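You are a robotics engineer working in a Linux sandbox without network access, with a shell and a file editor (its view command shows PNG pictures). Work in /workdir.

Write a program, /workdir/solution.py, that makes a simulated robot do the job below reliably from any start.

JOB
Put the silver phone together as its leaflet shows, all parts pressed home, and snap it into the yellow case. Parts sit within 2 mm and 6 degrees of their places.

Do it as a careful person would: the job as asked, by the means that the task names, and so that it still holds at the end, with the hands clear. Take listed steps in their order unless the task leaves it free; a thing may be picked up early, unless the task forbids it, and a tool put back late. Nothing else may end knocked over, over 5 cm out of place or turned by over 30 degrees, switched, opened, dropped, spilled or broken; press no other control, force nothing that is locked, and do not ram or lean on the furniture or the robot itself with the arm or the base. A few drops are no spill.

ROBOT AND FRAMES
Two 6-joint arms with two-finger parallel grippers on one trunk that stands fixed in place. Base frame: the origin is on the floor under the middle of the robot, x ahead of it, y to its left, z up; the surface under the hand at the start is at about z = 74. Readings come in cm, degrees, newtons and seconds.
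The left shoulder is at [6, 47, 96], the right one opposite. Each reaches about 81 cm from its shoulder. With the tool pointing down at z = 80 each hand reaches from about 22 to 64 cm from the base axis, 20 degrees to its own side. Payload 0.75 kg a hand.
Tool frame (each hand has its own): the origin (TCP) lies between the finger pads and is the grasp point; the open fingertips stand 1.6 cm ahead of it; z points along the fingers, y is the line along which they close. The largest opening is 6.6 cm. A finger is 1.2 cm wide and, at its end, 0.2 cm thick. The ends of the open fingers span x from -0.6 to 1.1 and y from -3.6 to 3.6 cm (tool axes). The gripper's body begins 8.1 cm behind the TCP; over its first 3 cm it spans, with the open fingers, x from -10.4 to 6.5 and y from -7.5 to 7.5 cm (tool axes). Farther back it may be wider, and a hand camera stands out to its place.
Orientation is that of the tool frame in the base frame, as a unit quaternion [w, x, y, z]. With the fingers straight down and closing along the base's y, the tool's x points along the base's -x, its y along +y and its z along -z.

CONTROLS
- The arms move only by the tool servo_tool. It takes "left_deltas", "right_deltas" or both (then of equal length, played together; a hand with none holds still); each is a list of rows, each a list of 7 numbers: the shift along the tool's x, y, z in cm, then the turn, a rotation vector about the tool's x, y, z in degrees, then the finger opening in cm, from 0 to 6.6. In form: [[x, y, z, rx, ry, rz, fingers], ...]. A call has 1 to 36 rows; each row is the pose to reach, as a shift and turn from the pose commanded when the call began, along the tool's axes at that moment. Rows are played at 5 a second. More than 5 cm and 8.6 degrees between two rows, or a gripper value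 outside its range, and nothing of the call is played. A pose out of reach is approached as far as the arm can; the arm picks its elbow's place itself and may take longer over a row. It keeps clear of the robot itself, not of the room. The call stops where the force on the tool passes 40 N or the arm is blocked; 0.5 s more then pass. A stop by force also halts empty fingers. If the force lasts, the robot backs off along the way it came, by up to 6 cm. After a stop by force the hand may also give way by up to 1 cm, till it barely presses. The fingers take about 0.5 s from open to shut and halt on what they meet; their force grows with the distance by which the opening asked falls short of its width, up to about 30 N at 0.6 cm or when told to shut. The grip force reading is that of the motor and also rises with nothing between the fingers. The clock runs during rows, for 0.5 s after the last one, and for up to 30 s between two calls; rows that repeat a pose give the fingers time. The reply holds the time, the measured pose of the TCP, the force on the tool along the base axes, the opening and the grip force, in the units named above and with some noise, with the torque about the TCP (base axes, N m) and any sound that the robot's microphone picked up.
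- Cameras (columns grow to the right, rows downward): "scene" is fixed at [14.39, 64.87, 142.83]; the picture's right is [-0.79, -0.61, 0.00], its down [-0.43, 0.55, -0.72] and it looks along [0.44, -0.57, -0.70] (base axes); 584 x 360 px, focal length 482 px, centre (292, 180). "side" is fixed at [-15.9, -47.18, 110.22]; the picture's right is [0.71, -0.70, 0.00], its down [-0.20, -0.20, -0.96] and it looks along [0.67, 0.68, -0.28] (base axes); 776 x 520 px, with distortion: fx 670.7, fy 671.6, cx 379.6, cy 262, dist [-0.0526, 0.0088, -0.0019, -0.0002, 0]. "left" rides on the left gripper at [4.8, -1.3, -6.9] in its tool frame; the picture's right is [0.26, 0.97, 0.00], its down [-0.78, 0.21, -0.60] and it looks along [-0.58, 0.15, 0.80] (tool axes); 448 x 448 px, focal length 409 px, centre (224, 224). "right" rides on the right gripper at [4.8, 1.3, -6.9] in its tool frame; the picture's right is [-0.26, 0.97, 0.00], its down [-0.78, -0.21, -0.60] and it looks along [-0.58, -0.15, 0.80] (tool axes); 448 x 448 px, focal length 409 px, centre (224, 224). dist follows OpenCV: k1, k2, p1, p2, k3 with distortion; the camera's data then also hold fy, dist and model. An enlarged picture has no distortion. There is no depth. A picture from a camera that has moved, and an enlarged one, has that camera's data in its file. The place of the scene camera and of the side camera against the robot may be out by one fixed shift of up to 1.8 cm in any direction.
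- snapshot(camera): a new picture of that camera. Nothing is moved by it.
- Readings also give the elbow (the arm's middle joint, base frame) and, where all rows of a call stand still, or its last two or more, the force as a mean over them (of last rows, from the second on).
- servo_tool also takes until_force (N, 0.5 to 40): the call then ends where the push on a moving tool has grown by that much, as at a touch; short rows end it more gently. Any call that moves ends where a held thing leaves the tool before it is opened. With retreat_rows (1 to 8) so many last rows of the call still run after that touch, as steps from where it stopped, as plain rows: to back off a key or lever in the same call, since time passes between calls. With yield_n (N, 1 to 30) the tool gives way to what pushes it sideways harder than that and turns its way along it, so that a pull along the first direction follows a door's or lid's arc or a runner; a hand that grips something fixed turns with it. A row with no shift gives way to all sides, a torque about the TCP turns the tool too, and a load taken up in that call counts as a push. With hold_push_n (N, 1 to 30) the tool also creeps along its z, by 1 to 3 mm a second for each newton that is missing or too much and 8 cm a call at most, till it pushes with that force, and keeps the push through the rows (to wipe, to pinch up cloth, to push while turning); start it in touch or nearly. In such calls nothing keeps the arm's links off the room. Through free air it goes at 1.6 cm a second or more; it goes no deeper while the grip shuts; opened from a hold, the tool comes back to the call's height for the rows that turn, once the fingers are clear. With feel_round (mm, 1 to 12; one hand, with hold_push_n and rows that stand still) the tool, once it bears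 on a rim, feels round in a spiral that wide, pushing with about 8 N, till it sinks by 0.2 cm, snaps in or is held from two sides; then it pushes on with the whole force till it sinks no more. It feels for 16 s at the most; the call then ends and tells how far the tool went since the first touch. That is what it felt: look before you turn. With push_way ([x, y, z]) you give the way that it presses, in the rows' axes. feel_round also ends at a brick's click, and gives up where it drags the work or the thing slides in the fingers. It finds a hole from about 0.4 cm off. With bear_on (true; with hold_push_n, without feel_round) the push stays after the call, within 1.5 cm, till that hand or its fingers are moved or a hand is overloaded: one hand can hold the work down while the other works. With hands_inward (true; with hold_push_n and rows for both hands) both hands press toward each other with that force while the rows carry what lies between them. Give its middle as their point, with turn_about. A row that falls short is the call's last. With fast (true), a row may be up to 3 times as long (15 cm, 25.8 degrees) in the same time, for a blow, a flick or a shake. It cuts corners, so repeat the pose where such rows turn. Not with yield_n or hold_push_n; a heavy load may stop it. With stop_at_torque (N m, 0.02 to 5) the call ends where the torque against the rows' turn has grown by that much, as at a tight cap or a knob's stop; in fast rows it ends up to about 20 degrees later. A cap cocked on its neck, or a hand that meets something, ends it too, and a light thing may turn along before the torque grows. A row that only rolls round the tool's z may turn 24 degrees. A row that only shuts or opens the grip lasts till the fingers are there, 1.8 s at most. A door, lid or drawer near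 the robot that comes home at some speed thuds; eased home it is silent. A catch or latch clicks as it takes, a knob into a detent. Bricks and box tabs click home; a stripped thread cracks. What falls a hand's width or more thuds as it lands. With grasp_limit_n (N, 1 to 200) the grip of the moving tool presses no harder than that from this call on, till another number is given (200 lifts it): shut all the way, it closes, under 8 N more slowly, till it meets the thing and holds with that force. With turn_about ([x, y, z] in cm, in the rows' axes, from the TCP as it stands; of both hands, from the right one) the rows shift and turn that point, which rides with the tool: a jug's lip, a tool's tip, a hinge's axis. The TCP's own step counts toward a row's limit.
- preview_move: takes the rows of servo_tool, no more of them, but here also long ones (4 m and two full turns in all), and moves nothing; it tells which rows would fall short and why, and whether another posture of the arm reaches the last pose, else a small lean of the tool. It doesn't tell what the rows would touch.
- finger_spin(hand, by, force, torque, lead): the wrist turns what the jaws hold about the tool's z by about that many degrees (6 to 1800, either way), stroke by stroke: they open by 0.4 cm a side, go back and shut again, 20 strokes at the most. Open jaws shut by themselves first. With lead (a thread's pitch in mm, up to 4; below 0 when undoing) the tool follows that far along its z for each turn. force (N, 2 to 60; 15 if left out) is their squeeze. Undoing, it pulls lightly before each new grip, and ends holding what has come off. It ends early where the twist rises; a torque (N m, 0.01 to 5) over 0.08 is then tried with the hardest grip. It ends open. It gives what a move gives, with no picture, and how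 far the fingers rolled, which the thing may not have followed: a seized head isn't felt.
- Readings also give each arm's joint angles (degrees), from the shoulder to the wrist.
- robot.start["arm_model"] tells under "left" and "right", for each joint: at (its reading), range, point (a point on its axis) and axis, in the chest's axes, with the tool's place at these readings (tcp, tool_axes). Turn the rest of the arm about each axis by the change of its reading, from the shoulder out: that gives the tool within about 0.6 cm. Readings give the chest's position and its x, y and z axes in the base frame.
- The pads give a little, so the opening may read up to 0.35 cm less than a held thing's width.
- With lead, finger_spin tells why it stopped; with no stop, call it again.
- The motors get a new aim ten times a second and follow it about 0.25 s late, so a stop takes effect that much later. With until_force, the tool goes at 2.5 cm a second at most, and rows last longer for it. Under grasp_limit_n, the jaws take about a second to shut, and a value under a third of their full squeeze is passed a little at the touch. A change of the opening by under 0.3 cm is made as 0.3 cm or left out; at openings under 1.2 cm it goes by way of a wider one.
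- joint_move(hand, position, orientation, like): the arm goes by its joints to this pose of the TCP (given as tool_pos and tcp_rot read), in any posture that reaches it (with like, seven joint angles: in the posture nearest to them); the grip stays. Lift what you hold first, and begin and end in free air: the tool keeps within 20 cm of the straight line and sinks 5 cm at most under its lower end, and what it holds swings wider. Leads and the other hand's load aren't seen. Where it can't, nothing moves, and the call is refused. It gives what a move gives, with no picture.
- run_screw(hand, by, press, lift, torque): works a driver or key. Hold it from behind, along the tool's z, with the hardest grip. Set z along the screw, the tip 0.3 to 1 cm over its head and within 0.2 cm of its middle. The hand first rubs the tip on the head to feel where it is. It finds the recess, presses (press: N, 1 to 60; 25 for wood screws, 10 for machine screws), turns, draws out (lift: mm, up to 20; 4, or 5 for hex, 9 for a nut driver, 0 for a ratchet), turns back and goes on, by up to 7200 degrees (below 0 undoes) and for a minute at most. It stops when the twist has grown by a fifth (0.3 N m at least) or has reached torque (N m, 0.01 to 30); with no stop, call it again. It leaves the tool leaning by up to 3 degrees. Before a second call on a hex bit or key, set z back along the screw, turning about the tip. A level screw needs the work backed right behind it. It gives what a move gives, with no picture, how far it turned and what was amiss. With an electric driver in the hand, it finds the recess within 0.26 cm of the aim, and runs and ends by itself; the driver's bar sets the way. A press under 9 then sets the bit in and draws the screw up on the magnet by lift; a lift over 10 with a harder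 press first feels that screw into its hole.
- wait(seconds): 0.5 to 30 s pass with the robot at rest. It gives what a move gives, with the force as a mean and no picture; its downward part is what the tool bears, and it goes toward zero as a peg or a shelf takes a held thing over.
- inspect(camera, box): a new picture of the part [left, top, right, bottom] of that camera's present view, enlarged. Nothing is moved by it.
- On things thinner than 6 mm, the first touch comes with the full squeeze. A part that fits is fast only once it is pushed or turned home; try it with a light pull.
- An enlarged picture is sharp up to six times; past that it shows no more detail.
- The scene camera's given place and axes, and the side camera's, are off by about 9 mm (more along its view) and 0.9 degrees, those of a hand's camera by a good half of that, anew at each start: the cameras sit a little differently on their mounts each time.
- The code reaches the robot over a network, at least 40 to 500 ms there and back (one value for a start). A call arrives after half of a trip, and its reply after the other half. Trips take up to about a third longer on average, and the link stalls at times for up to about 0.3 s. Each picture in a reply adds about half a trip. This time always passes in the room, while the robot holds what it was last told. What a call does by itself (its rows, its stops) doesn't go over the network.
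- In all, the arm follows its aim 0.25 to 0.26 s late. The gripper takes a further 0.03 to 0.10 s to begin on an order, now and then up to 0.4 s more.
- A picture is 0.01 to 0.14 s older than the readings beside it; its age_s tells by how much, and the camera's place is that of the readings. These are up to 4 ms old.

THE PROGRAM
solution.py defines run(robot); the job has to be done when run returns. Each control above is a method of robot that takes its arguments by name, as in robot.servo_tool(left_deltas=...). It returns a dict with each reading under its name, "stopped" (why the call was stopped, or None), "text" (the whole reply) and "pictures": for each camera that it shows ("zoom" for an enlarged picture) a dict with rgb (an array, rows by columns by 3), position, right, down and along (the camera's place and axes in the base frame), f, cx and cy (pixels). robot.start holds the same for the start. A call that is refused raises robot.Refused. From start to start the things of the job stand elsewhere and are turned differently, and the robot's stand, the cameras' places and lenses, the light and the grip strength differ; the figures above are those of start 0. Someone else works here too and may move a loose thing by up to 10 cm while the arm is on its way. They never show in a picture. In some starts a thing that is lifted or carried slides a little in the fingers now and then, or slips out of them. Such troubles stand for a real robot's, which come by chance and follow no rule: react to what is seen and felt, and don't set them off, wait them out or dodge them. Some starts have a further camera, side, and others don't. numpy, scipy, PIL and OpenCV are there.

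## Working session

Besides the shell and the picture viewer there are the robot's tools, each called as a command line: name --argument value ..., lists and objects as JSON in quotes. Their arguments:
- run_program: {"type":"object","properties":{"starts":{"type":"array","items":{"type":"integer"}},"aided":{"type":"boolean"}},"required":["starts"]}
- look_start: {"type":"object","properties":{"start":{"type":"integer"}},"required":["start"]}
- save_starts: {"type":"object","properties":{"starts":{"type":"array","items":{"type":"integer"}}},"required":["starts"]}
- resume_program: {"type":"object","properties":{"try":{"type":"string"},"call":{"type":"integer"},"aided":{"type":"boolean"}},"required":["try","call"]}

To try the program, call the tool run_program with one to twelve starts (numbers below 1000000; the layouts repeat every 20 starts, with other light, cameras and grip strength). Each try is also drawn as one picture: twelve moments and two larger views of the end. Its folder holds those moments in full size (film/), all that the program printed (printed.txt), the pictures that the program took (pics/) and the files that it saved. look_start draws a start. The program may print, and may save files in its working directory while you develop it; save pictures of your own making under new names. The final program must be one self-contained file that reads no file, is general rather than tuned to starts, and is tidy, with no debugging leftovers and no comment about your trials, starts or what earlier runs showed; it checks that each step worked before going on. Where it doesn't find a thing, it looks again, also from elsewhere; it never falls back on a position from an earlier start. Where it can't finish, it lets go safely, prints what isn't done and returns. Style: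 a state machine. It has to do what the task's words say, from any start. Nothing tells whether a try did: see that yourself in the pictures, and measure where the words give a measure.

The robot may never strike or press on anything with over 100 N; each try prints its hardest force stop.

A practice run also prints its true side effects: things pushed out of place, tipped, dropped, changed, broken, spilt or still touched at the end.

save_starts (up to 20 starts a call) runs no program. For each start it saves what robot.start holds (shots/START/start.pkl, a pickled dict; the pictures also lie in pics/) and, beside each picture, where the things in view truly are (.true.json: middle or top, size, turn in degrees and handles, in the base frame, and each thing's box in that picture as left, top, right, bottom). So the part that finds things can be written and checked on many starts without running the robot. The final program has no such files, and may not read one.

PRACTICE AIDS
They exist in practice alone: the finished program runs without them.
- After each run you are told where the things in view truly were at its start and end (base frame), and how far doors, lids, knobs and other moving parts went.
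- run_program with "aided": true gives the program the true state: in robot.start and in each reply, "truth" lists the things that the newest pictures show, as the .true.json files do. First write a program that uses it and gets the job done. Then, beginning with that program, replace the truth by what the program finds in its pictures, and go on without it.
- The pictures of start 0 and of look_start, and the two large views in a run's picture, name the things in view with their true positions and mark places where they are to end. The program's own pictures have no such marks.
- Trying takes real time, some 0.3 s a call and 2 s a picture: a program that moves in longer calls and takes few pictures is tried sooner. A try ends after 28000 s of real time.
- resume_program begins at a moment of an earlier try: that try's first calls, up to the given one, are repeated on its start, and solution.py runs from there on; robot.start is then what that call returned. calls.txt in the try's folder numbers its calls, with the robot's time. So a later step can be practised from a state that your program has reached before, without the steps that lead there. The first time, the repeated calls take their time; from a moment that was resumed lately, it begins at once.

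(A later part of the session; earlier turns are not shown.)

run_program --starts '[83,84,85,86,87,88,89,90,91,92]' --aided true

```text
start 83: the program ran to its end; ended at 932 s after 592 calls; force stops 0; side effects: none; picture: runs/073_start83/film.png
truly, at the start (base frame, cm): yellow phone case middle [51.4, -5.6, 74.4], turned -43.0 degrees; earpiece speaker middle [33.5, 21.8, 75.5], turned 16.0 degrees; square loudspeaker middle [40.1, -29.4, 75.5], turned -98.0 degrees; vibration motor middle [40.5, -34.9, 75.5], turned -6.0 degrees; silver phone frame middle [37.8, -6.8, 74.3], turned -90.0 degrees; green logic board middle [44.1, 13.9, 75.4], turned -74.0 degrees; steel shield lid middle [44.0, 19.6, 75.4], turned -60.0 degrees; camera module middle [42.2, 24.3, 75.5], turned -83.0 degrees; blue charging board middle [39.7, -23.9, 75.5], turned -78.0 degrees; slim red battery middle [40.9, 8.8, 74.6], turned 12.0 degrees; black touch screen middle [48.6, -28.8, 75.4], turned -89.0 degrees; square parts board middle [45.1, -29.0, 74.6], turned -86.0 degrees; square parts board middle [39.1, 17.7, 74.6], turned -74.0 degrees; open red phone middle [50.2, -63.8, 75.6], turned -93.0 degrees; long parts board middle [54.3, -63.8, 74.6], turned -90.0 degrees; white touch screen middle [58.4, -63.8, 75.4], turned -87.0 degrees
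truly, at the end (base frame, cm): yellow phone case middle [40.3, -14.8, 74.4], turned -4.0 degrees; earpiece speaker middle [35.0, -15.7, 74.5], turned -4.0 degrees; square loudspeaker middle [45.5, -13.6, 74.5], turned 176.0 degrees; vibration motor middle [45.3, -16.9, 74.5], turned -4.0 degrees; silver phone frame middle [40.3, -14.8, 74.5], turned -4.0 degrees; green logic board middle [37.4, -14.6, 74.4], turned -4.0 degrees; steel shield lid middle [37.4, -14.7, 74.6], turned -3.0 degrees; camera module middle [35.2, -13.2, 74.5], turned -4.0 degrees; blue charging board middle [45.4, -15.4, 74.5], turned -4.0 degrees; slim red battery middle [41.5, -14.9, 74.5], turned -4.0 degrees; black touch screen middle [40.3, -14.8, 74.9], turned -4.0 degrees; square parts board middle [45.1, -29.1, 74.6], turned -86.0 degrees; square parts board middle [39.0, 17.8, 74.6], turned -74.0 degrees; green plug middle [47.2, 42.1, 74.5], turned -90.0 degrees; blue silicone pad middle [42.0, -63.8, 75.4], turned -88.0 degrees
Pressed home: logic board
Pressed home: shield lid
Pressed home: earpiece
Pressed home: camera module
Pressed home: charging board
Pressed home: vibration motor
Pressed home: loudspeaker
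Pressed home: battery
Pressed home: screen
[546] grasp frame: Setback: stopped in row 5 (right hand): the held thing left the tool; the commanded pose is now the measured one
Pressed home: phone
The phone is put together and in its case.
calls 592 pics 163 clock 932

start 84: the program ran to its end; ended at 1208 s after 821 calls; force stops 0; side effects: none; picture: runs/073_start84/film.png
truly, at the start (base frame, cm): yellow phone case middle [50.7, -6.8, 74.7], turned 151.0 degrees; earpiece speaker middle [40.1, 15.0, 75.5], turned 0.0 degrees; square loudspeaker middle [41.0, -33.9, 75.5], turned -112.0 degrees; vibration motor middle [40.0, -39.3, 75.5], turned -20.0 degrees; silver phone frame middle [36.3, -16.1, 74.3], turned -84.0 degrees; green logic board middle [48.1, 4.5, 75.4], turned -90.0 degrees; steel shield lid middle [49.5, 10.0, 75.4], turned -76.0 degrees; camera module middle [49.1, 15.0, 75.5], turned -99.0 degrees; blue charging board middle [41.9, -28.5, 75.5], turned -92.0 degrees; slim red battery middle [52.5, -1.6, 74.5], turned 72.0 degrees; black touch screen middle [49.3, -35.4, 75.4], turned -103.0 degrees; square parts board middle [44.3, 9.5, 74.6], turned -90.0 degrees; square parts board middle [45.9, -34.8, 74.6], turned -100.0 degrees; smartphone leaflet middle [71.1, -21.3, 87.3], turned -95.0 degrees; green plug middle [47.2, 37.1, 74.5], turned -90.0 degrees
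truly, at the end (base frame, cm): yellow phone case middle [41.2, -13.3, 74.4], turned 151.0 degrees; earpiece speaker middle [28.9, 3.6, 74.3], turned -85.0 degrees; square loudspeaker middle [32.7, -6.5, 74.3], turned 96.0 degrees; vibration motor middle [29.4, -6.8, 74.3], turned -85.0 degrees; silver phone frame middle [30.6, -1.4, 74.3], turned -85.0 degrees; green logic board middle [30.4, 1.5, 74.3], turned -85.0 degrees; steel shield lid middle [30.3, 1.5, 74.5], turned -85.0 degrees; camera module middle [31.4, 3.8, 74.3], turned -84.0 degrees; blue charging board middle [30.9, -6.6, 74.3], turned -84.0 degrees; slim red battery middle [30.8, -2.7, 74.3], turned -85.0 degrees; black touch screen middle [45.0, -24.8, 75.1], turned -98.0 degrees; green lead middle [35.9, 40.5, 74.2]; square parts board middle [45.8, -34.8, 74.6], turned -100.0 degrees; green plug middle [47.2, 37.1, 74.5], turned -90.0 degrees; green plug middle [47.2, 43.9, 74.5], turned -90.0 degrees; white plug middle [46.9, 52.1, 74.4], turned -90.0 degrees
Pressed home: logic board
Pressed home: shield lid
Pressed home: earpiece
Pressed home: camera module
[279] lower charger: Setback: stopped in row 9 (right hand): the held thing left the tool; the commanded pose is now the measured one
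[328] check charger: Setback: the charging board isn't where it was
[335] check charger: Setback: the charging board isn't where it was
[341] check charger: Setback: the charging board isn't where it was
Pressed home: charging board
Pressed home: vibration motor
Pressed home: loudspeaker
Pressed home: battery
[547] lower screen: Setback: stopped in row 6 (right hand): the held thing left the tool; the commanded pose is now the measured one
[570] grasp screen: Setback: the fingers missed the screen
[593] grasp screen: Setback: the fingers missed the screen
[620] grasp screen: Setback: the fingers missed the screen
[647] grasp screen: Setback: the fingers missed the screen
[671] grasp screen: Setback: the fingers missed the screen
[702] grasp screen: Setback: the fingers missed the screen
[722] grasp screen: Setback: the fingers missed the screen
[744] grasp screen: Setback: the fingers missed the screen
[766] grasp screen: Setback: the fingers missed the screen
[795] grasp screen: Setback: the fingers missed the screen
[818] grasp screen: Setback: the fingers missed the screen
Not done: screen, phone
calls 821 pics 273 clock 1208

start 85: the program ran to its end; ended at 2510 s after 1750 calls; force stops 0; side effects: none; picture: runs/073_start85/film.png
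truly, at the start (base frame, cm): yellow phone case middle [56.6, -5.9, 74.4], turned -89.0 degrees; earpiece speaker middle [46.4, 24.8, 75.5], turned -7.0 degrees; square loudspeaker middle [48.2, -24.3, 75.5], turned -120.0 degrees; vibration motor middle [46.5, -29.5, 75.5], turned -28.0 degrees; silver phone frame middle [43.5, -5.2, 74.3], turned -110.0 degrees; green logic board middle [53.1, 13.4, 75.4], turned -97.0 degrees; steel shield lid middle [55.2, 18.7, 75.4], turned -83.0 degrees; camera module middle [55.4, 23.7, 75.5], turned -106.0 degrees; blue charging board middle [50.0, -19.1, 75.5], turned -100.0 degrees; slim red battery middle [36.1, 11.1, 74.2], turned -158.0 degrees; black touch screen middle [56.3, -26.9, 75.4], turned -111.0 degrees; square parts board middle [49.9, 18.9, 74.6], turned -97.0 degrees; square parts board middle [53.0, -25.8, 74.6], turned -108.0 degrees
truly, at the end (base frame, cm): yellow phone case middle [56.6, -5.9, 74.4], turned -89.0 degrees; earpiece speaker middle [31.0, 3.5, 74.3], turned -89.0 degrees; square loudspeaker middle [48.2, -24.3, 75.5], turned -120.0 degrees; vibration motor middle [46.5, -29.5, 75.5], turned -28.0 degrees; silver phone frame middle [32.3, -1.7, 74.3], turned -89.0 degrees; green logic board middle [32.3, 1.2, 74.3], turned -89.0 degrees; steel shield lid middle [32.2, 1.2, 74.5], turned -89.0 degrees; camera module middle [33.5, 3.5, 74.3], turned -89.0 degrees; blue charging board middle [49.9, -19.1, 76.1], turned 83.0 degrees; slim red battery middle [36.1, 11.1, 74.2], turned -158.0 degrees; black touch screen middle [56.3, -26.9, 75.4], turned -111.0 degrees; green lead middle [40.9, 45.5, 74.2]; green plug middle [52.2, 42.1, 74.5], turned -90.0 degrees; square parts board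 middle [49.9, 18.9, 74.6], turned -97.0 degrees; square parts board middle [53.0, -25.8, 74.6], turned -108.0 degrees; green plug middle [52.2, 48.9, 74.5], turned -90.0 degrees
Pressed home: logic board
Pressed home: shield lid
Pressed home: earpiece
Pressed home: camera module
[259] grasp charger: Setback: stopped in row 4 (right hand): the held thing left the tool; the commanded pose is now the measured one
[392] choose charger: Setback: there is no way to move the charging board
[504] choose charger: Setback: there is no way to move the charging board
[637] choose charger: Setback: there is no way to move the charging board
[773] choose charger: Setback: there is no way to move the charging board
[914] choose charger: Setback: there is no way to move the charging board
[1053] choose charger: Setback: there is no way to move the charging board
[1192] choose charger: Setback: there is no way to move the charging board
[1330] choose charger: Setback: there is no way to move the charging board
[1469] choose charger: Setback: there is no way to move the charging board
[1606] choose charger: Setback: there is no way to move the charging board
[1749] choose charger: Setback: there is no way to move the charging board
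Not done: charging board, vibration motor, loudspeaker, battery, screen, phone
calls 1750 pics 1184 clock 2509

start 86: the program ran to its end; ended at 929 s after 619 calls; force stops 0; side effects: none; picture: runs/073_start86/film.png
truly, at the start (base frame, cm): yellow phone case middle [52.9, 3.9, 74.4], turned -93.0 degrees; earpiece speaker middle [40.8, 30.7, 75.5], turned -18.0 degrees; square loudspeaker middle [40.3, -14.5, 75.5], turned -119.0 degrees; vibration motor middle [38.7, -19.8, 75.5], turned -27.0 degrees; silver phone frame middle [41.8, 3.6, 74.3], turned -105.0 degrees; green logic board middle [45.1, 18.2, 75.4], turned -108.0 degrees; steel shield lid middle [48.1, 23.0, 75.4], turned -94.0 degrees; camera module middle [49.3, 27.8, 75.5], turned -117.0 degrees; blue charging board middle [41.9, -9.2, 75.5], turned -99.0 degrees; slim red battery middle [55.8, 6.5, 75.1], turned -159.0 degrees; black touch screen middle [48.4, -17.0, 75.4], turned -110.0 degrees; square parts board middle [45.1, -16.0, 74.6], turned -107.0 degrees; square parts board middle [43.1, 24.1, 74.6], turned -108.0 degrees; smartphone leaflet middle [73.6, -5.0, 87.3], turned -91.0 degrees
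truly, at the end (base frame, cm): yellow phone case middle [52.9, 39.2, 74.4], turned -133.0 degrees; earpiece speaker middle [55.6, 43.8, 74.5], turned -133.0 degrees; square loudspeaker middle [50.5, 34.3, 74.5], turned 47.0 degrees; vibration motor middle [48.1, 36.6, 74.4], turned -133.0 degrees; silver phone frame middle [52.9, 39.2, 74.5], turned -133.0 degrees; green logic board middle [54.9, 41.3, 74.4], turned -133.0 degrees; steel shield lid middle [54.8, 41.4, 74.6], turned -134.0 degrees; camera module middle [57.4, 42.1, 74.5], turned -133.0 degrees; blue charging board middle [49.2, 35.5, 74.5], turned -133.0 degrees; slim red battery middle [52.1, 38.2, 74.5], turned -133.0 degrees; black touch screen middle [52.9, 39.2, 74.9], turned -133.0 degrees; square parts board middle [43.1, 24.1, 74.6], turned -108.0 degrees; green lead middle [40.9, 55.5, 74.2]; square parts board middle [45.1, -16.0, 74.6], turned -107.0 degrees; blue silicone pad middle [47.0, -53.8, 75.4], turned -88.0 degrees; green plug middle [52.1, 52.1, 74.5], turned -90.0 degrees
Pressed home: logic board
Pressed home: shield lid
Pressed home: earpiece
Pressed home: camera module
[263] lower charger: Setback: stopped in row 9 (right hand): the held thing left the tool; the commanded pose is now the measured one
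[291] grasp charger: Setback: the charging board isn't where it was
Pressed home: charging board
Pressed home: vibration motor
Pressed home: loudspeaker
[463] lower battery: Setback: stopped in row 10 (left hand): the held thing left the tool; the commanded pose is now the measured one
Pressed home: battery
Pressed home: screen
Pressed home: phone
The phone is put together and in its case.
calls 619 pics 182 clock 929

start 87: the program ran to its end; ended at 979 s after 643 calls; force stops 0; side effects: none; picture: runs/073_start87/film.png
truly, at the start (base frame, cm): yellow phone case middle [51.9, -0.3, 74.4], turned -65.0 degrees; earpiece speaker middle [41.1, 28.0, 75.5], turned 8.0 degrees; square loudspeaker middle [39.9, -23.2, 75.5], turned -109.0 degrees; vibration motor middle [39.3, -28.7, 75.5], turned -17.0 degrees; silver phone frame middle [36.1, -2.5, 74.3], turned -86.0 degrees; green logic board middle [50.5, 18.7, 75.4], turned -82.0 degrees; steel shield lid middle [51.1, 24.4, 75.4], turned -68.0 degrees; camera module middle [50.0, 29.2, 75.5], turned -91.0 degrees; blue charging board middle [40.6, -17.8, 75.5], turned -89.0 degrees; slim red battery middle [51.8, 6.3, 75.1], turned -178.0 degrees; black touch screen middle [48.4, -24.3, 75.4], turned -100.0 degrees; square parts board middle [44.9, -23.9, 74.6], turned -97.0 degrees; square parts board middle [46.0, 23.1, 74.6], turned -82.0 degrees; smartphone leaflet middle [69.8, 8.4, 87.3], turned -91.0 degrees
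truly, at the end (base frame, cm): yellow phone case middle [30.5, -15.9, 74.4], turned -85.0 degrees; earpiece speaker middle [28.9, -10.9, 74.4], turned -86.0 degrees; square loudspeaker middle [32.5, -21.0, 74.5], turned 95.0 degrees; vibration motor middle [29.2, -21.2, 74.5], turned -85.0 degrees; silver phone frame middle [30.5, -15.9, 74.5], turned -85.0 degrees; green logic board middle [30.3, -13.0, 74.4], turned -85.0 degrees; steel shield lid middle [30.2, -13.0, 74.6], turned -86.0 degrees; camera module middle [31.4, -10.7, 74.5], turned -85.0 degrees; blue charging board middle [30.7, -21.1, 74.5], turned -86.0 degrees; slim red battery middle [30.6, -17.2, 74.5], turned -85.0 degrees; black touch screen middle [30.5, -15.9, 74.9], turned -85.0 degrees; green lead middle [35.9, 50.5, 74.2]; square parts board middle [44.9, -23.9, 74.6], turned -97.0 degrees; square parts board middle [46.0, 23.1, 74.6], turned -82.0 degrees; green plug middle [47.2, 47.1, 74.5], turned -90.0 degrees; blue silicone pad middle [42.0, -58.8, 75.4], turned -88.0 degrees
[108] lower logic: Setback: the phone isn't where it was
Pressed home: logic board
Pressed home: shield lid
[195] lower earpiece: Setback: stopped in row 12 (left hand): the held thing left the tool; the commanded pose is now the measured one
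Pressed home: earpiece
Pressed home: camera module
[340] check charger: Setback: the charging board isn't where it was
[354] check charger: Setback: the charging board isn't where it was
[368] check charger: Setback: the charging board isn't where it was
[382] check charger: Setback: the charging board isn't where it was
[396] check charger: Setback: the charging board isn't where it was
Pressed home: charging board
Pressed home: vibration motor
Pressed home: loudspeaker
Pressed home: battery
Pressed home: screen
Pressed home: phone
The phone is put together and in its case.
calls 643 pics 230 clock 979

start 88: the program ran to its end; ended at 800 s after 561 calls; force stops 0; side effects: none; picture: runs/073_start88/film.png
truly, at the start (base frame, cm): yellow phone case middle [54.5, -4.5, 74.4], turned -92.0 degrees; earpiece speaker middle [43.3, 24.4, 75.5], turned -16.0 degrees; square loudspeaker middle [44.0, -30.0, 75.5], turned -94.0 degrees; vibration motor middle [44.7, -35.4, 75.5], turned -2.0 degrees; silver phone frame middle [44.3, -3.4, 74.3], turned -77.0 degrees; green logic board middle [48.0, 12.1, 75.4], turned -106.0 degrees; steel shield lid middle [50.9, 17.0, 75.4], turned -92.0 degrees; camera module middle [51.9, 21.9, 75.5], turned -115.0 degrees; blue charging board middle [43.2, -24.5, 75.5], turned -74.0 degrees; slim red battery middle [47.6, -19.9, 74.6], turned 66.0 degrees; black touch screen middle [52.4, -28.8, 75.4], turned -85.0 degrees; square parts board middle [48.9, -29.3, 74.6], turned -82.0 degrees; square parts board middle [45.8, 18.0, 74.6], turned -106.0 degrees
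truly, at the end (base frame, cm): yellow phone case middle [33.9, -14.9, 74.4], turned -92.0 degrees; earpiece speaker middle [32.7, -9.7, 74.5], turned -91.0 degrees; square loudspeaker middle [35.3, -20.2, 74.5], turned 88.0 degrees; vibration motor middle [32.0, -20.1, 74.5], turned -91.0 degrees; silver phone frame middle [33.9, -14.9, 74.5], turned -91.0 degrees; green logic board middle [33.9, -12.0, 74.4], turned -92.0 degrees; steel shield lid middle [33.8, -12.0, 74.6], turned -91.0 degrees; camera module middle [35.2, -9.8, 74.5], turned -91.0 degrees; blue charging board middle [33.5, -20.1, 74.5], turned -92.0 degrees; slim red battery middle [33.8, -16.2, 74.5], turned -92.0 degrees; black touch screen middle [33.9, -14.9, 74.9], turned -91.0 degrees; green lead middle [40.9, 45.5, 74.2]; square parts board middle [48.9, -29.3, 74.6], turned -82.0 degrees; square parts board middle [45.8, 18.0, 74.6], turned -106.0 degrees; green plug middle [52.2, 42.1, 74.5], turned -90.0 degrees; green plug middle [52.2, 48.9, 74.5], turned -90.0 degrees
Pressed home: logic board
Pressed home: shield lid
Pressed home: earpiece
Pressed home: camera module
Pressed home: charging board
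Not yet in its seat: vibration motor
Pressed home: vibration motor
Pressed home: loudspeaker
Pressed home: battery
Pressed home: screen
Pressed home: phone
The phone is put together and in its case.
calls 561 pics 164 clock 800

start 89: the program ran to its end; ended at 847 s after 500 calls; force stops 0; side effects: none; picture: runs/073_start89/film.png
truly, at the start (base frame, cm): yellow phone case middle [48.3, -5.9, 74.4], turned -89.0 degrees; earpiece speaker middle [39.8, 19.7, 75.5], turned -5.0 degrees; square loudspeaker middle [40.3, -29.3, 75.5], turned -77.0 degrees; vibration motor middle [42.6, -34.3, 75.5], turned 15.0 degrees; silver phone frame middle [29.4, -6.4, 74.3], turned -80.0 degrees; green logic board middle [46.8, 8.5, 75.4], turned -95.0 degrees; steel shield lid middle [48.7, 13.9, 75.4], turned -81.0 degrees; camera module middle [48.8, 18.9, 75.5], turned -104.0 degrees; blue charging board middle [38.0, -24.3, 75.5], turned -57.0 degrees; slim red battery middle [55.4, 30.1, 74.2], turned 77.0 degrees; black touch screen middle [48.0, -25.7, 75.4], turned -68.0 degrees; square parts board middle [43.5, 13.8, 74.6], turned -95.0 degrees; square parts board middle [44.8, -27.2, 74.6], turned -65.0 degrees; smartphone leaflet middle [68.5, -8.0, 87.3], turned -89.0 degrees
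truly, at the end (base frame, cm): yellow phone case middle [48.3, -6.0, 74.4], turned -89.0 degrees; earpiece speaker middle [47.0, -0.8, 74.4], turned -90.0 degrees; square loudspeaker middle [49.9, -11.2, 74.5], turned 90.0 degrees; vibration motor middle [46.6, -11.1, 74.4], turned -90.0 degrees; silver phone frame middle [48.3, -6.0, 74.5], turned -90.0 degrees; green logic board middle [48.3, -3.1, 74.4], turned -90.0 degrees; steel shield lid middle [48.2, -3.1, 74.6], turned -89.0 degrees; camera module middle [49.5, -0.8, 74.5], turned -88.0 degrees; blue charging board middle [48.1, -11.2, 74.5], turned -91.0 degrees; slim red battery middle [48.3, -7.3, 74.5], turned -89.0 degrees; black touch screen middle [48.3, -6.0, 74.9], turned -90.0 degrees; green lead middle [30.9, 45.5, 74.2]; green plug middle [42.2, 42.1, 74.5], turned -90.0 degrees; square parts board middle [44.8, -27.2, 74.6], turned -65.0 degrees; green plug middle [42.2, 48.9, 74.5], turned -90.0 degrees; square parts board middle [43.4, 13.9, 74.6], turned -95.0 degrees
Pressed home: logic board
Pressed home: shield lid
Pressed home: earpiece
Pressed home: camera module
Pressed home: charging board
Pressed home: vibration motor
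Pressed home: loudspeaker
Pressed home: battery
Pressed home: screen
Pressed home: phone
The phone is put together and in its case.
calls 500 pics 153 clock 846

start 90: the program ran to its end; ended at 1006 s after 619 calls; force stops 0; side effects: none; picture: runs/073_start90/film.png
truly, at the start (base frame, cm): yellow phone case middle [46.7, -8.4, 74.4], turned -98.0 degrees; earpiece speaker middle [30.8, 19.6, 75.5], turned 17.0 degrees; square loudspeaker middle [35.0, -31.5, 75.5], turned -78.0 degrees; vibration motor middle [37.3, -36.5, 75.5], turned 14.0 degrees; silver phone frame middle [29.1, -7.2, 74.3], turned -106.0 degrees; green logic board middle [41.4, 11.8, 75.4], turned -73.0 degrees; steel shield lid middle [41.2, 17.5, 75.4], turned -59.0 degrees; camera module middle [39.6, 22.2, 75.5], turned -79.0 degrees; blue charging board middle [32.8, -26.5, 75.5], turned -58.0 degrees; slim red battery middle [35.8, 20.2, 74.7], turned 13.0 degrees; black touch screen middle [42.8, -28.0, 75.4], turned -69.0 degrees; square parts board middle [36.4, 15.5, 74.6], turned -73.0 degrees; square parts board middle [39.6, -29.4, 74.6], turned -66.0 degrees; smartphone leaflet middle [68.7, -10.8, 87.3], turned -110.0 degrees; blue silicone pad middle [37.0, -63.8, 75.4], turned -88.0 degrees; open red phone middle [45.2, -63.8, 75.6], turned -93.0 degrees
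truly, at the end (base frame, cm): yellow phone case middle [46.7, -8.4, 74.4], turned -98.0 degrees; earpiece speaker middle [46.2, -3.1, 74.5], turned -98.0 degrees; square loudspeaker middle [47.5, -13.7, 74.5], turned 82.0 degrees; vibration motor middle [44.2, -13.3, 74.5], turned -99.0 degrees; silver phone frame middle [46.7, -8.4, 74.5], turned -98.0 degrees; green logic board middle [47.1, -5.5, 74.4], turned -98.0 degrees; steel shield lid middle [47.0, -5.5, 74.6], turned -98.0 degrees; camera module middle [48.7, -3.5, 74.5], turned -99.0 degrees; blue charging board middle [45.7, -13.5, 74.5], turned -99.0 degrees; slim red battery middle [46.5, -9.7, 74.5], turned -98.0 degrees; black touch screen middle [46.7, -8.4, 74.9], turned -98.0 degrees; green lead middle [30.9, 45.5, 74.2]; square parts board middle [39.6, -29.5, 74.6], turned -66.0 degrees; green plug middle [42.1, 42.1, 74.5], turned -90.0 degrees; square parts board middle [36.3, 15.6, 74.6], turned -73.0 degrees; green plug middle [42.1, 48.9, 74.5], turned -90.0 degrees
Pressed home: logic board
Pressed home: shield lid
Pressed home: earpiece
Pressed home: camera module
[297] check charger: Setback: the charging board isn't where it was
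[311] check charger: Setback: the charging board isn't where it was
Pressed home: charging board
Not yet in its seat: vibration motor
Pressed home: vibration motor
Pressed home: loudspeaker
Pressed home: battery
Pressed home: screen
Pressed home: phone
The phone is put together and in its case.
calls 619 pics 184 clock 1006

start 91: the program ran to its end; ended at 802 s after 566 calls; force stops 0; side effects: none; picture: runs/073_start91/film.png
truly, at the start (base frame, cm): yellow phone case middle [43.1, 6.1, 74.4], turned -88.0 degrees; earpiece speaker middle [32.0, 32.5, 75.5], turned -17.0 degrees; square loudspeaker middle [32.2, -12.0, 75.5], turned -105.0 degrees; vibration motor middle [31.9, -17.4, 75.5], turned -13.0 degrees; silver phone frame middle [29.1, 6.1, 74.3], turned -72.0 degrees; green logic board middle [36.6, 20.1, 75.4], turned -107.0 degrees; steel shield lid middle [39.5, 24.9, 75.4], turned -93.0 degrees; camera module middle [40.6, 29.8, 75.5], turned -116.0 degrees; blue charging board middle [32.5, -6.5, 75.5], turned -85.0 degrees; slim red battery middle [30.1, 6.3, 74.7], turned 0.0 degrees; black touch screen middle [40.7, -12.4, 75.4], turned -96.0 degrees; square parts board middle [37.2, -12.2, 74.6], turned -93.0 degrees; square parts board middle [34.4, 26.0, 74.6], turned -107.0 degrees; smartphone leaflet middle [63.1, 2.2, 87.3], turned -100.0 degrees
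truly, at the end (base frame, cm): yellow phone case middle [43.1, 6.1, 74.4], turned -88.0 degrees; earpiece speaker middle [41.7, 11.2, 74.4], turned -88.0 degrees; square loudspeaker middle [44.8, 1.0, 74.5], turned 92.0 degrees; vibration motor middle [41.5, 0.9, 74.5], turned -89.0 degrees; silver phone frame middle [43.1, 6.1, 74.5], turned -88.0 degrees; green logic board middle [43.0, 9.0, 74.4], turned -88.0 degrees; steel shield lid middle [42.9, 9.0, 74.6], turned -88.0 degrees; camera module middle [44.2, 11.3, 74.5], turned -88.0 degrees; blue charging board middle [43.1, 0.9, 74.5], turned -88.0 degrees; slim red battery middle [43.2, 4.8, 74.5], turned -88.0 degrees; black touch screen middle [43.1, 6.1, 74.9], turned -88.0 degrees; square parts board middle [34.4, 26.0, 74.6], turned -107.0 degrees; blue silicone pad middle [37.0, -53.8, 75.4], turned -88.0 degrees; green lead middle [30.9, 55.5, 74.2]; green plug middle [42.1, 52.1, 74.5], turned -90.0 degrees; square parts board middle [37.2, -12.2, 74.6], turned -93.0 degrees
[80] lower logic: Setback: stopped in row 7 (left hand): the held thing left the tool; the commanded pose is now the measured one
Pressed home: logic board
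Pressed home: shield lid
Pressed home: earpiece
Pressed home: camera module
[327] check charger: Setback: the charging board isn't where it was
Pressed home: charging board
Pressed home: vibration motor
Pressed home: loudspeaker
[443] grasp battery: Setback: the fingers can't get beside the battery
Pressed home: battery
Pressed home: screen
Pressed home: phone
The phone is put together and in its case.
calls 566 pics 183 clock 802

start 92: the program ran to its end; ended at 1073 s after 642 calls; force stops 0; side effects: none; picture: runs/073_start92/film.png
truly, at the start (base frame, cm): yellow phone case middle [44.7, 6.7, 74.4], turned -85.0 degrees; earpiece speaker middle [31.2, 35.9, 75.5], turned -21.0 degrees; square loudspeaker middle [32.3, -12.4, 75.5], turned -120.0 degrees; vibration motor middle [30.6, -17.6, 75.5], turned -28.0 degrees; silver phone frame middle [32.8, 7.4, 74.3], turned -91.0 degrees; green logic board middle [34.9, 23.3, 75.4], turned -111.0 degrees; steel shield lid middle [38.2, 27.9, 75.4], turned -97.0 degrees; camera module middle [39.6, 32.7, 75.5], turned -120.0 degrees; blue charging board middle [34.0, -7.1, 75.5], turned -100.0 degrees; slim red battery middle [24.4, 14.8, 74.2], turned -143.0 degrees; black touch screen middle [40.4, -15.0, 75.4], turned -111.0 degrees; square parts board middle [33.1, 29.3, 74.6], turned -111.0 degrees; square parts board middle [37.1, -13.9, 74.6], turned -108.0 degrees; smartphone leaflet middle [67.4, 17.1, 87.3], turned -74.0 degrees
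truly, at the end (base frame, cm): yellow phone case middle [44.7, 6.7, 74.4], turned -85.0 degrees; earpiece speaker middle [43.1, 11.7, 74.5], turned -86.0 degrees; square loudspeaker middle [46.6, 1.6, 74.5], turned 94.0 degrees; vibration motor middle [43.4, 1.4, 74.5], turned -87.0 degrees; silver phone frame middle [44.7, 6.7, 74.5], turned -85.0 degrees; green logic board middle [44.5, 9.6, 74.4], turned -86.0 degrees; steel shield lid middle [44.4, 9.6, 74.6], turned -85.0 degrees; camera module middle [45.5, 11.9, 74.5], turned -85.0 degrees; blue charging board middle [44.9, 1.5, 74.5], turned -86.0 degrees; slim red battery middle [44.8, 5.4, 74.5], turned -85.0 degrees; black touch screen middle [44.7, 6.7, 74.9], turned -86.0 degrees; square parts board middle [33.1, 29.3, 74.6], turned -111.0 degrees; blue silicone pad middle [37.0, -48.8, 75.4], turned -88.0 degrees; open red phone middle [45.2, -48.8, 75.6], turned -93.0 degrees; square parts board middle [37.1, -13.9, 74.6], turned -108.0 degrees; green lead middle [30.9, 60.5, 74.2]
Pressed home: logic board
Pressed home: shield lid
Pressed home: earpiece
Pressed home: camera module
Pressed home: charging board
Pressed home: vibration motor
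Not yet in its seat: loudspeaker
[410] grasp speaker: Setback: the fingers can't get beside the loudspeaker
Not yet in its seat: loudspeaker
[436] grasp speaker: Setback: the fingers can't get beside the loudspeaker
Not yet in its seat: loudspeaker
[480] grasp speaker: Setback: the right arm can't reach that far
[483] back_off speaker: Setback: the right arm can't reach that far
Pressed home: loudspeaker
Pressed home: battery
Pressed home: screen
Pressed home: phone
The phone is put together and in its case.
calls 642 pics 169 clock 1073
```

```bash
cd /workdir && awk '/LOWER screen/{f=1} f' runs/073_start84/log.txt | cut -c1-200 | head -62
```

```text
[546] t=820 LOWER screen
  [547] stopped: stopped in row 6 (right hand): the held thing left the tool; the commanded pose is now the measured one
  TROUBLE stopped in row 6 (right hand): the held thing left the tool; the commanded pose is now the measured one
[547] t=823 BACK_OFF screen
[549] t=825 CHOOSE screen
  [556] see screen s0.82 v0.77 (40.10,-13.69,75.02) yaw -28.9 tilt 0.2 moved [-5.55 -2.49 -2.86  0.26 -0.23 66.51] true [45.0, -24.8] z[74.4, 75.7] yaw -98.0 tilt 10
  plan screen right turn 0 at [0.   0.   0.02] lean 0 room 0.9 bite 0.29 cost 0.28 seat cpu 1.4
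[556] t=831 SIZE_UP screen
  [559] see frame s0.86 v0.78 (29.82,-1.47,74.09) yaw -84.4 tilt 0.2 moved [-0.02  0.    0.03  0.17  0.21 -0.01] true [30.6, -1.4] z[74.0, 74.6] yaw -85.0 tilt 0
[559] t=839 GRASP screen
  [561] see screen s0.95 v0.58 (40.08,-12.99,75.36) yaw -28.9 tilt 0.2 moved [-0.36  0.61  0.34  0.19  0.14  0.01] true [45.0, -24.8] z[74.4, 75.7] yaw -98.0 tilt 10
  [563] see screen s0.88 v0.66 (40.08,-12.93,75.26) yaw -28.9 tilt 0.2 moved [-0.03  0.05 -0.1  -0.01 -0.   -0.  ] true [45.0, -24.8] z[74.4, 75.7] yaw -98.0 tilt 10
  [563] ease 0 calls [ 0.11 -0.04 -0.2   0.05] -> [ 0.11 -0.04 -0.2   0.05] -0.2019925479360154
  [564] ease 0 calls [-0.04  0.03 -0.04  0.08] -> [-0.04  0.03 -0.04  0.08] -0.03500830013624068
  [565] follow screen s0.91 v0.67 [-0.01  0.01 -0.09  0.09 -0.05 -0.  ]
  [567] ease 2 calls [-0.04  0.05 -0.13  0.09] -> [-0.04 -0.   -0.02 -0.05] -0.02344727204086894
  [568] follow screen s0.90 v0.67 [-0.01 -0.03 -0.02 -0.11  0.04 -0.01]
  [570] clasp right width 5.74 opening 0.0 force 0.0
  TROUBLE the fingers missed the screen
[570] t=855 BACK_OFF screen
[572] t=858 CHOOSE screen
  [578] see screen s0.78 v1.00 (40.06,-13.47,75.62) yaw -29.0 tilt 0.1 moved [ 0.28 -0.56  0.39  0.16 -0.16 -0.17] true [45.0, -24.8] z[74.4, 75.7] yaw -98.0 tilt 10
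  plan screen right turn 0 at [0.   0.   0.02] lean 0 room 0.9 bite 0.29 cost 0.28 seat cpu 1.4
[578] t=861 SIZE_UP screen
  [581] see frame s0.86 v0.78 (29.84,-1.50,74.09) yaw -84.3 tilt 0.2 moved [0.02 0.02 0.03 0.11 0.22 0.  ] true [30.6, -1.4] z[74.0, 74.6] yaw -85.0 tilt 0
[581] t=870 GRASP screen
  [583] see screen s0.94 v0.59 (40.08,-12.96,75.40) yaw -28.9 tilt 0.2 moved [-0.23  0.45 -0.22  0.03  0.12  0.06] true [45.0, -24.8] z[74.4, 75.7] yaw -98.0 tilt 10
  [585] see screen s0.90 v0.65 (40.06,-12.93,75.29) yaw -28.9 tilt 0.2 moved [-0.04  0.02 -0.11 -0.   -0.06 -0.02] true [45.0, -24.8] z[74.4, 75.7] yaw -98.0 tilt 10
  [585] ease 0 calls [ 0.07  0.03 -0.21 -0.09] -> [ 0.07  0.03 -0.21 -0.09] -0.2115240094564257
  [590] ease 4 calls [-0.03 -0.07 -0.16 -0.05] -> [ 0.   -0.06 -0.03  0.09] 0.06791051296413286
  [591] follow screen s0.75 v0.65 [-0.15 -0.    0.07 -0.01  0.92  0.15]
  [593] clasp right width 5.74 opening 0.0 force 0.1
  TROUBLE the fingers missed the screen
[593] t=888 BACK_OFF screen
[595] t=891 CHOOSE screen
  [601] see screen s0.77 v1.00 (40.33,-13.50,75.28) yaw -28.7 tilt 2.7 moved [ 0.5  -0.48 -0.13  2.37  0.04  0.12] true [45.0, -24.8] z[74.4, 75.7] yaw -98.0 tilt 10
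  plan screen right turn 0 at [0.   0.   0.02] lean 0 room 0.9 bite 0.29 cost 0.28 seat cpu 1.4
[601] t=894 SIZE_UP screen
  [604] see frame s0.85 v0.78 (29.82,-1.47,74.10) yaw -84.4 tilt 0.2 moved [-0.03 -0.01  0.04  0.16  0.14 -0.01] true [30.6, -1.4] z[74.0, 74.6] yaw -85.0 tilt 0
[604] t=902 GRASP screen
  [606] see screen s0.95 v0.59 (40.10,-12.99,75.34) yaw -28.9 tilt 0.2 moved [-0.45  0.34  0.04 -2.57 -0.73 -0.26] true [45.0, -24.8] z[74.4, 75.7] yaw -98.0 tilt 10
  [608] see screen s0.92 v0.62 (39.73,-12.79,75.54) yaw -28.9 tilt 0.1 moved [-0.42  0.    0.2  -0.07 -0.12  0.01] true [45.0, -24.8] z[74.4, 75.7] yaw -98.0 tilt 10
  [609] ease 1 calls [-0.35  0.14  0.15 -0.06] -> [-0.01  0.02  0.19  0.05] 0.18568624536867162
  [611] ease 1 calls [ 0.07  0.08 -0.17  0.07] -> [ 0.02  0.01 -0.04 -0.02] -0.04477446029675036
  [612] follow screen s0.85 v0.67 [-0.05  0.03 -0.08  0.15  0.04 -0.  ]
  [617] ease 5 calls [-0.01  0.05 -0.13 -0.02] -> [-0.01 -0.07 -0.02 -0.15] 0.04184848948541742
  [618] follow screen s0.87 v0.67 [ 0.01 -0.01 -0.    0.    0.    0.  ]
  [620] clasp right width 5.74 opening 0.0 force 4.8
  TROUBLE the fingers missed the screen
[620] t=925 BACK_OFF screen
[622] t=928 CHOOSE screen
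  [628] see screen s0.79 v1.00 (40.26,-13.61,75.57) yaw -28.8 tilt 0.4 moved [ 0.9  -0.55  0.12  0.2   0.18  0.06] true [45.0, -24.8] z[74.4, 75.7] yaw -98.0 tilt 10
  plan screen right turn 0 at [0.   0.   0.02] lean 0 room 0.9 bite 0.29 cost 0.28 seat cpu 1.3
[628] t=931 SIZE_UP screen
  [631] see frame s0.85 v0.78 (29.82,-1.48,74.09) yaw -84.4 tilt 0.2 moved [-0.   -0.    0.03  0.12  0.19 -0.02] true [30.6, -1.4] z[74.0, 74.6] yaw -85.0 tilt 0
[631] t=940 GRASP screen
  [633] see screen s0.93 v0.59 (40.08,-12.98,75.38) yaw -28.9 tilt 0.2 moved [-0.46  0.46 -0.2  -0.27 -0.15 -0.06] true [45.0, -24.8] z[74.4, 75.7] yaw -98.0 tilt 10
  [635] see screen s0.90 v0.62 (39.74,-12.80,75.55) yaw -28.9 tilt 0.1 moved [-0.38 -0.    0.17 -0.03 -0.04 -0.01] true [45.0, -24.8] z[74.4, 75.7] yaw -98.0 tilt 10
  [636] ease 1 calls [-0.35  0.24  0.04  0.16] -> [-0.07 -0.06  0.07  0.17] 0.06950757487869907
  [642] ease 5 calls [-0.06  0.18 -0.1   0.2 ] -> [ 0.01 -0.08  0.02  0.09] 0.049457259798927566
  [643] follow screen s0.86 v0.67 [-0.05  0.01 -0.1   0.07  0.03 -0.01]
  [644] ease 1 calls [-0.04 -0.05 -0.07  0.1 ] -> [ 0.09  0.01 -0.03 -0.04] -0.025132997911441635
```

```bash
cd /workdir && awk '/CHOOSE charger/{f=1} f' runs/073_start85/log.txt | cut -c1-200 | head -40; ls runs/073_start85/ | grep jpg | tail -22 | head -12
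```

```text
[244] t=407 CHOOSE charger
  plan charger right turn 0 at [-0.   -0.   -0.19] lean 0 room 1.4 bite 0.29 cost 1.16 seat cpu 0.3
[244] t=407 GRASP charger
  [247] see charger s0.81 v0.91 (50.40,-19.05,75.30) yaw -100.2 tilt 0.1 moved [-0.01 -0.02 -0.   -0.07  0.03 -0.07] true [50.0, -19.1] z[75.3, 75.7] yaw -100.0 tilt 0
  [249] see charger s0.89 v0.91 (50.38,-19.03,75.28) yaw -100.2 tilt 0.2 moved [-0.01 -0.02 -0.02 -0.14  0.12  0.03] true [50.0, -19.1] z[75.3, 75.7] yaw -100.0 tilt 0
  [249] ease 0 calls [ 0.02  0.05 -0.04 -0.25] -> [ 0.02  0.05 -0.04 -0.25] -0.03920706630324844
  [254] ease 4 calls [-0.01  0.04 -0.09  0.13] -> [0.03 0.01 0.01 0.06] 0.010011103956912848
  [255] follow charger s0.88 v0.91 [-0.01 -0.   -0.02 -0.06  0.1  -0.01]
  [257] clasp right width 1.46 opening 1.4 force 8.1
  [259] stopped: stopped in row 4 (right hand): the held thing left the tool; the commanded pose is now the measured one
  TROUBLE stopped in row 4 (right hand): the held thing left the tool; the commanded pose is now the measured one
[259] t=435 BACK_OFF charger
[261] t=437 CHOOSE charger
  [389] see charger s1.00 v1.00 (56.98,-2.30,75.85) yaw 3.3 tilt 5.8 moved [-17.65   3.55  -2.12  -0.29   6.42 103.33] true [49.9, -19.1] z[75.3, 76.9] yaw 83.0 tilt 92
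  plan charger right turn 180 at [-0.   -0.    0.29] lean 35 room 1.4 bite 0.27 cost 9.86 seat cpu 37.6
[389] t=584 GRASP charger
  [392] see charger s0.76 v1.00 (57.80,-1.16,75.71) yaw 1.4 tilt 5.6 moved [ 0.9   1.08 -0.17 -0.05 -0.23 -1.88] true [49.9, -19.1] z[75.3, 76.9] yaw 83.0 tilt 92
[392] t=595 CHOOSE charger
  TROUBLE there is no way to move the charging board
[392] t=595 BACK_OFF charger
[392] t=595 CHOOSE charger
  [396] see frame s0.88 v1.00 (32.69,-1.67,74.11) yaw -88.9 tilt 0.4 moved [-0.03  0.01  0.1  -0.37  0.16  0.04] true [32.3, -1.7] z[74.0, 74.6] yaw -89.0 tilt 0
  [504] see charger s0.64 v0.72 (55.31,0.13,75.26) yaw 175.5 tilt 9.0 moved [ -2.42   1.31  -0.68   8.59   7.92 173.52] true [49.9, -19.1] z[75.3, 76.9] yaw 83.0 tilt 92
  TROUBLE there is no way to move the charging board
[504] t=760 BACK_OFF charger
[504] t=760 CHOOSE charger
  [507] see frame s0.91 v1.00 (32.69,-1.66,74.09) yaw -89.0 tilt 0.2 moved [-0.03 -0.03  0.08 -0.21 -0.02 -0.02] true [32.3, -1.7] z[74.0, 74.6] yaw -89.0 tilt 0
  [637] see charger s1.00 v0.78 (57.00,0.59,75.84) yaw 178.1 tilt 6.8 moved [-1.53 -0.55  0.84  3.12  4.43  2.19] true [49.9, -19.1] z[75.3, 76.9] yaw 83.0 tilt 92
  TROUBLE there is no way to move the charging board
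[637] t=940 BACK_OFF charger
[637] t=940 CHOOSE charger
  [641] see frame s0.90 v1.00 (32.66,-1.65,74.11) yaw -89.1 tilt 0.2 moved [-0.02 -0.06  0.1   0.05 -0.19 -0.13] true [32.3, -1.7] z[74.0, 74.6] yaw -89.0 tilt 0
  [773] see charger s1.00 v0.74 (57.01,0.56,75.74) yaw 178.0 tilt 6.7 moved [-0.02  0.02 -0.09  0.01  0.21 -0.03] true [49.9, -19.1] z[75.3, 76.9] yaw 83.0 tilt 92
  TROUBLE there is no way to move the charging board
[773] t=1130 BACK_OFF charger
[773] t=1130 CHOOSE charger
  [777] see frame s0.89 v1.00 (32.66,-1.65,74.08) yaw -89.1 tilt 0.2 moved [ 0.01  0.01  0.07  0.13 -0.06 -0.02] true [32.3, -1.7] z[74.0, 74.6] yaw -89.0 tilt 0
  [914] see charger s1.00 v0.89 (56.97,0.60,75.89) yaw 177.9 tilt 6.7 moved [ 0.06 -0.03  0.14 -0.14 -0.21 -0.06] true [49.9, -19.1] z[75.3, 76.9] yaw 83.0 tilt 92
  TROUBLE there is no way to move the charging board
[914] t=1325 BACK_OFF charger
s0165_check_shield.jpg
s0167_grasp_earpiece.jpg
s0179_lower_earpiece.jpg
s0192_check_earpiece.jpg
s0203_check_earpiece.jpg
s0208_grasp_camera.jpg
s0219_lower_camera.jpg
s0231_check_camera.jpg
s0242_check_camera.jpg
s0244_grasp_charger.jpg
s0261_choose_charger.jpg
s0389_grasp_charger.jpg
```

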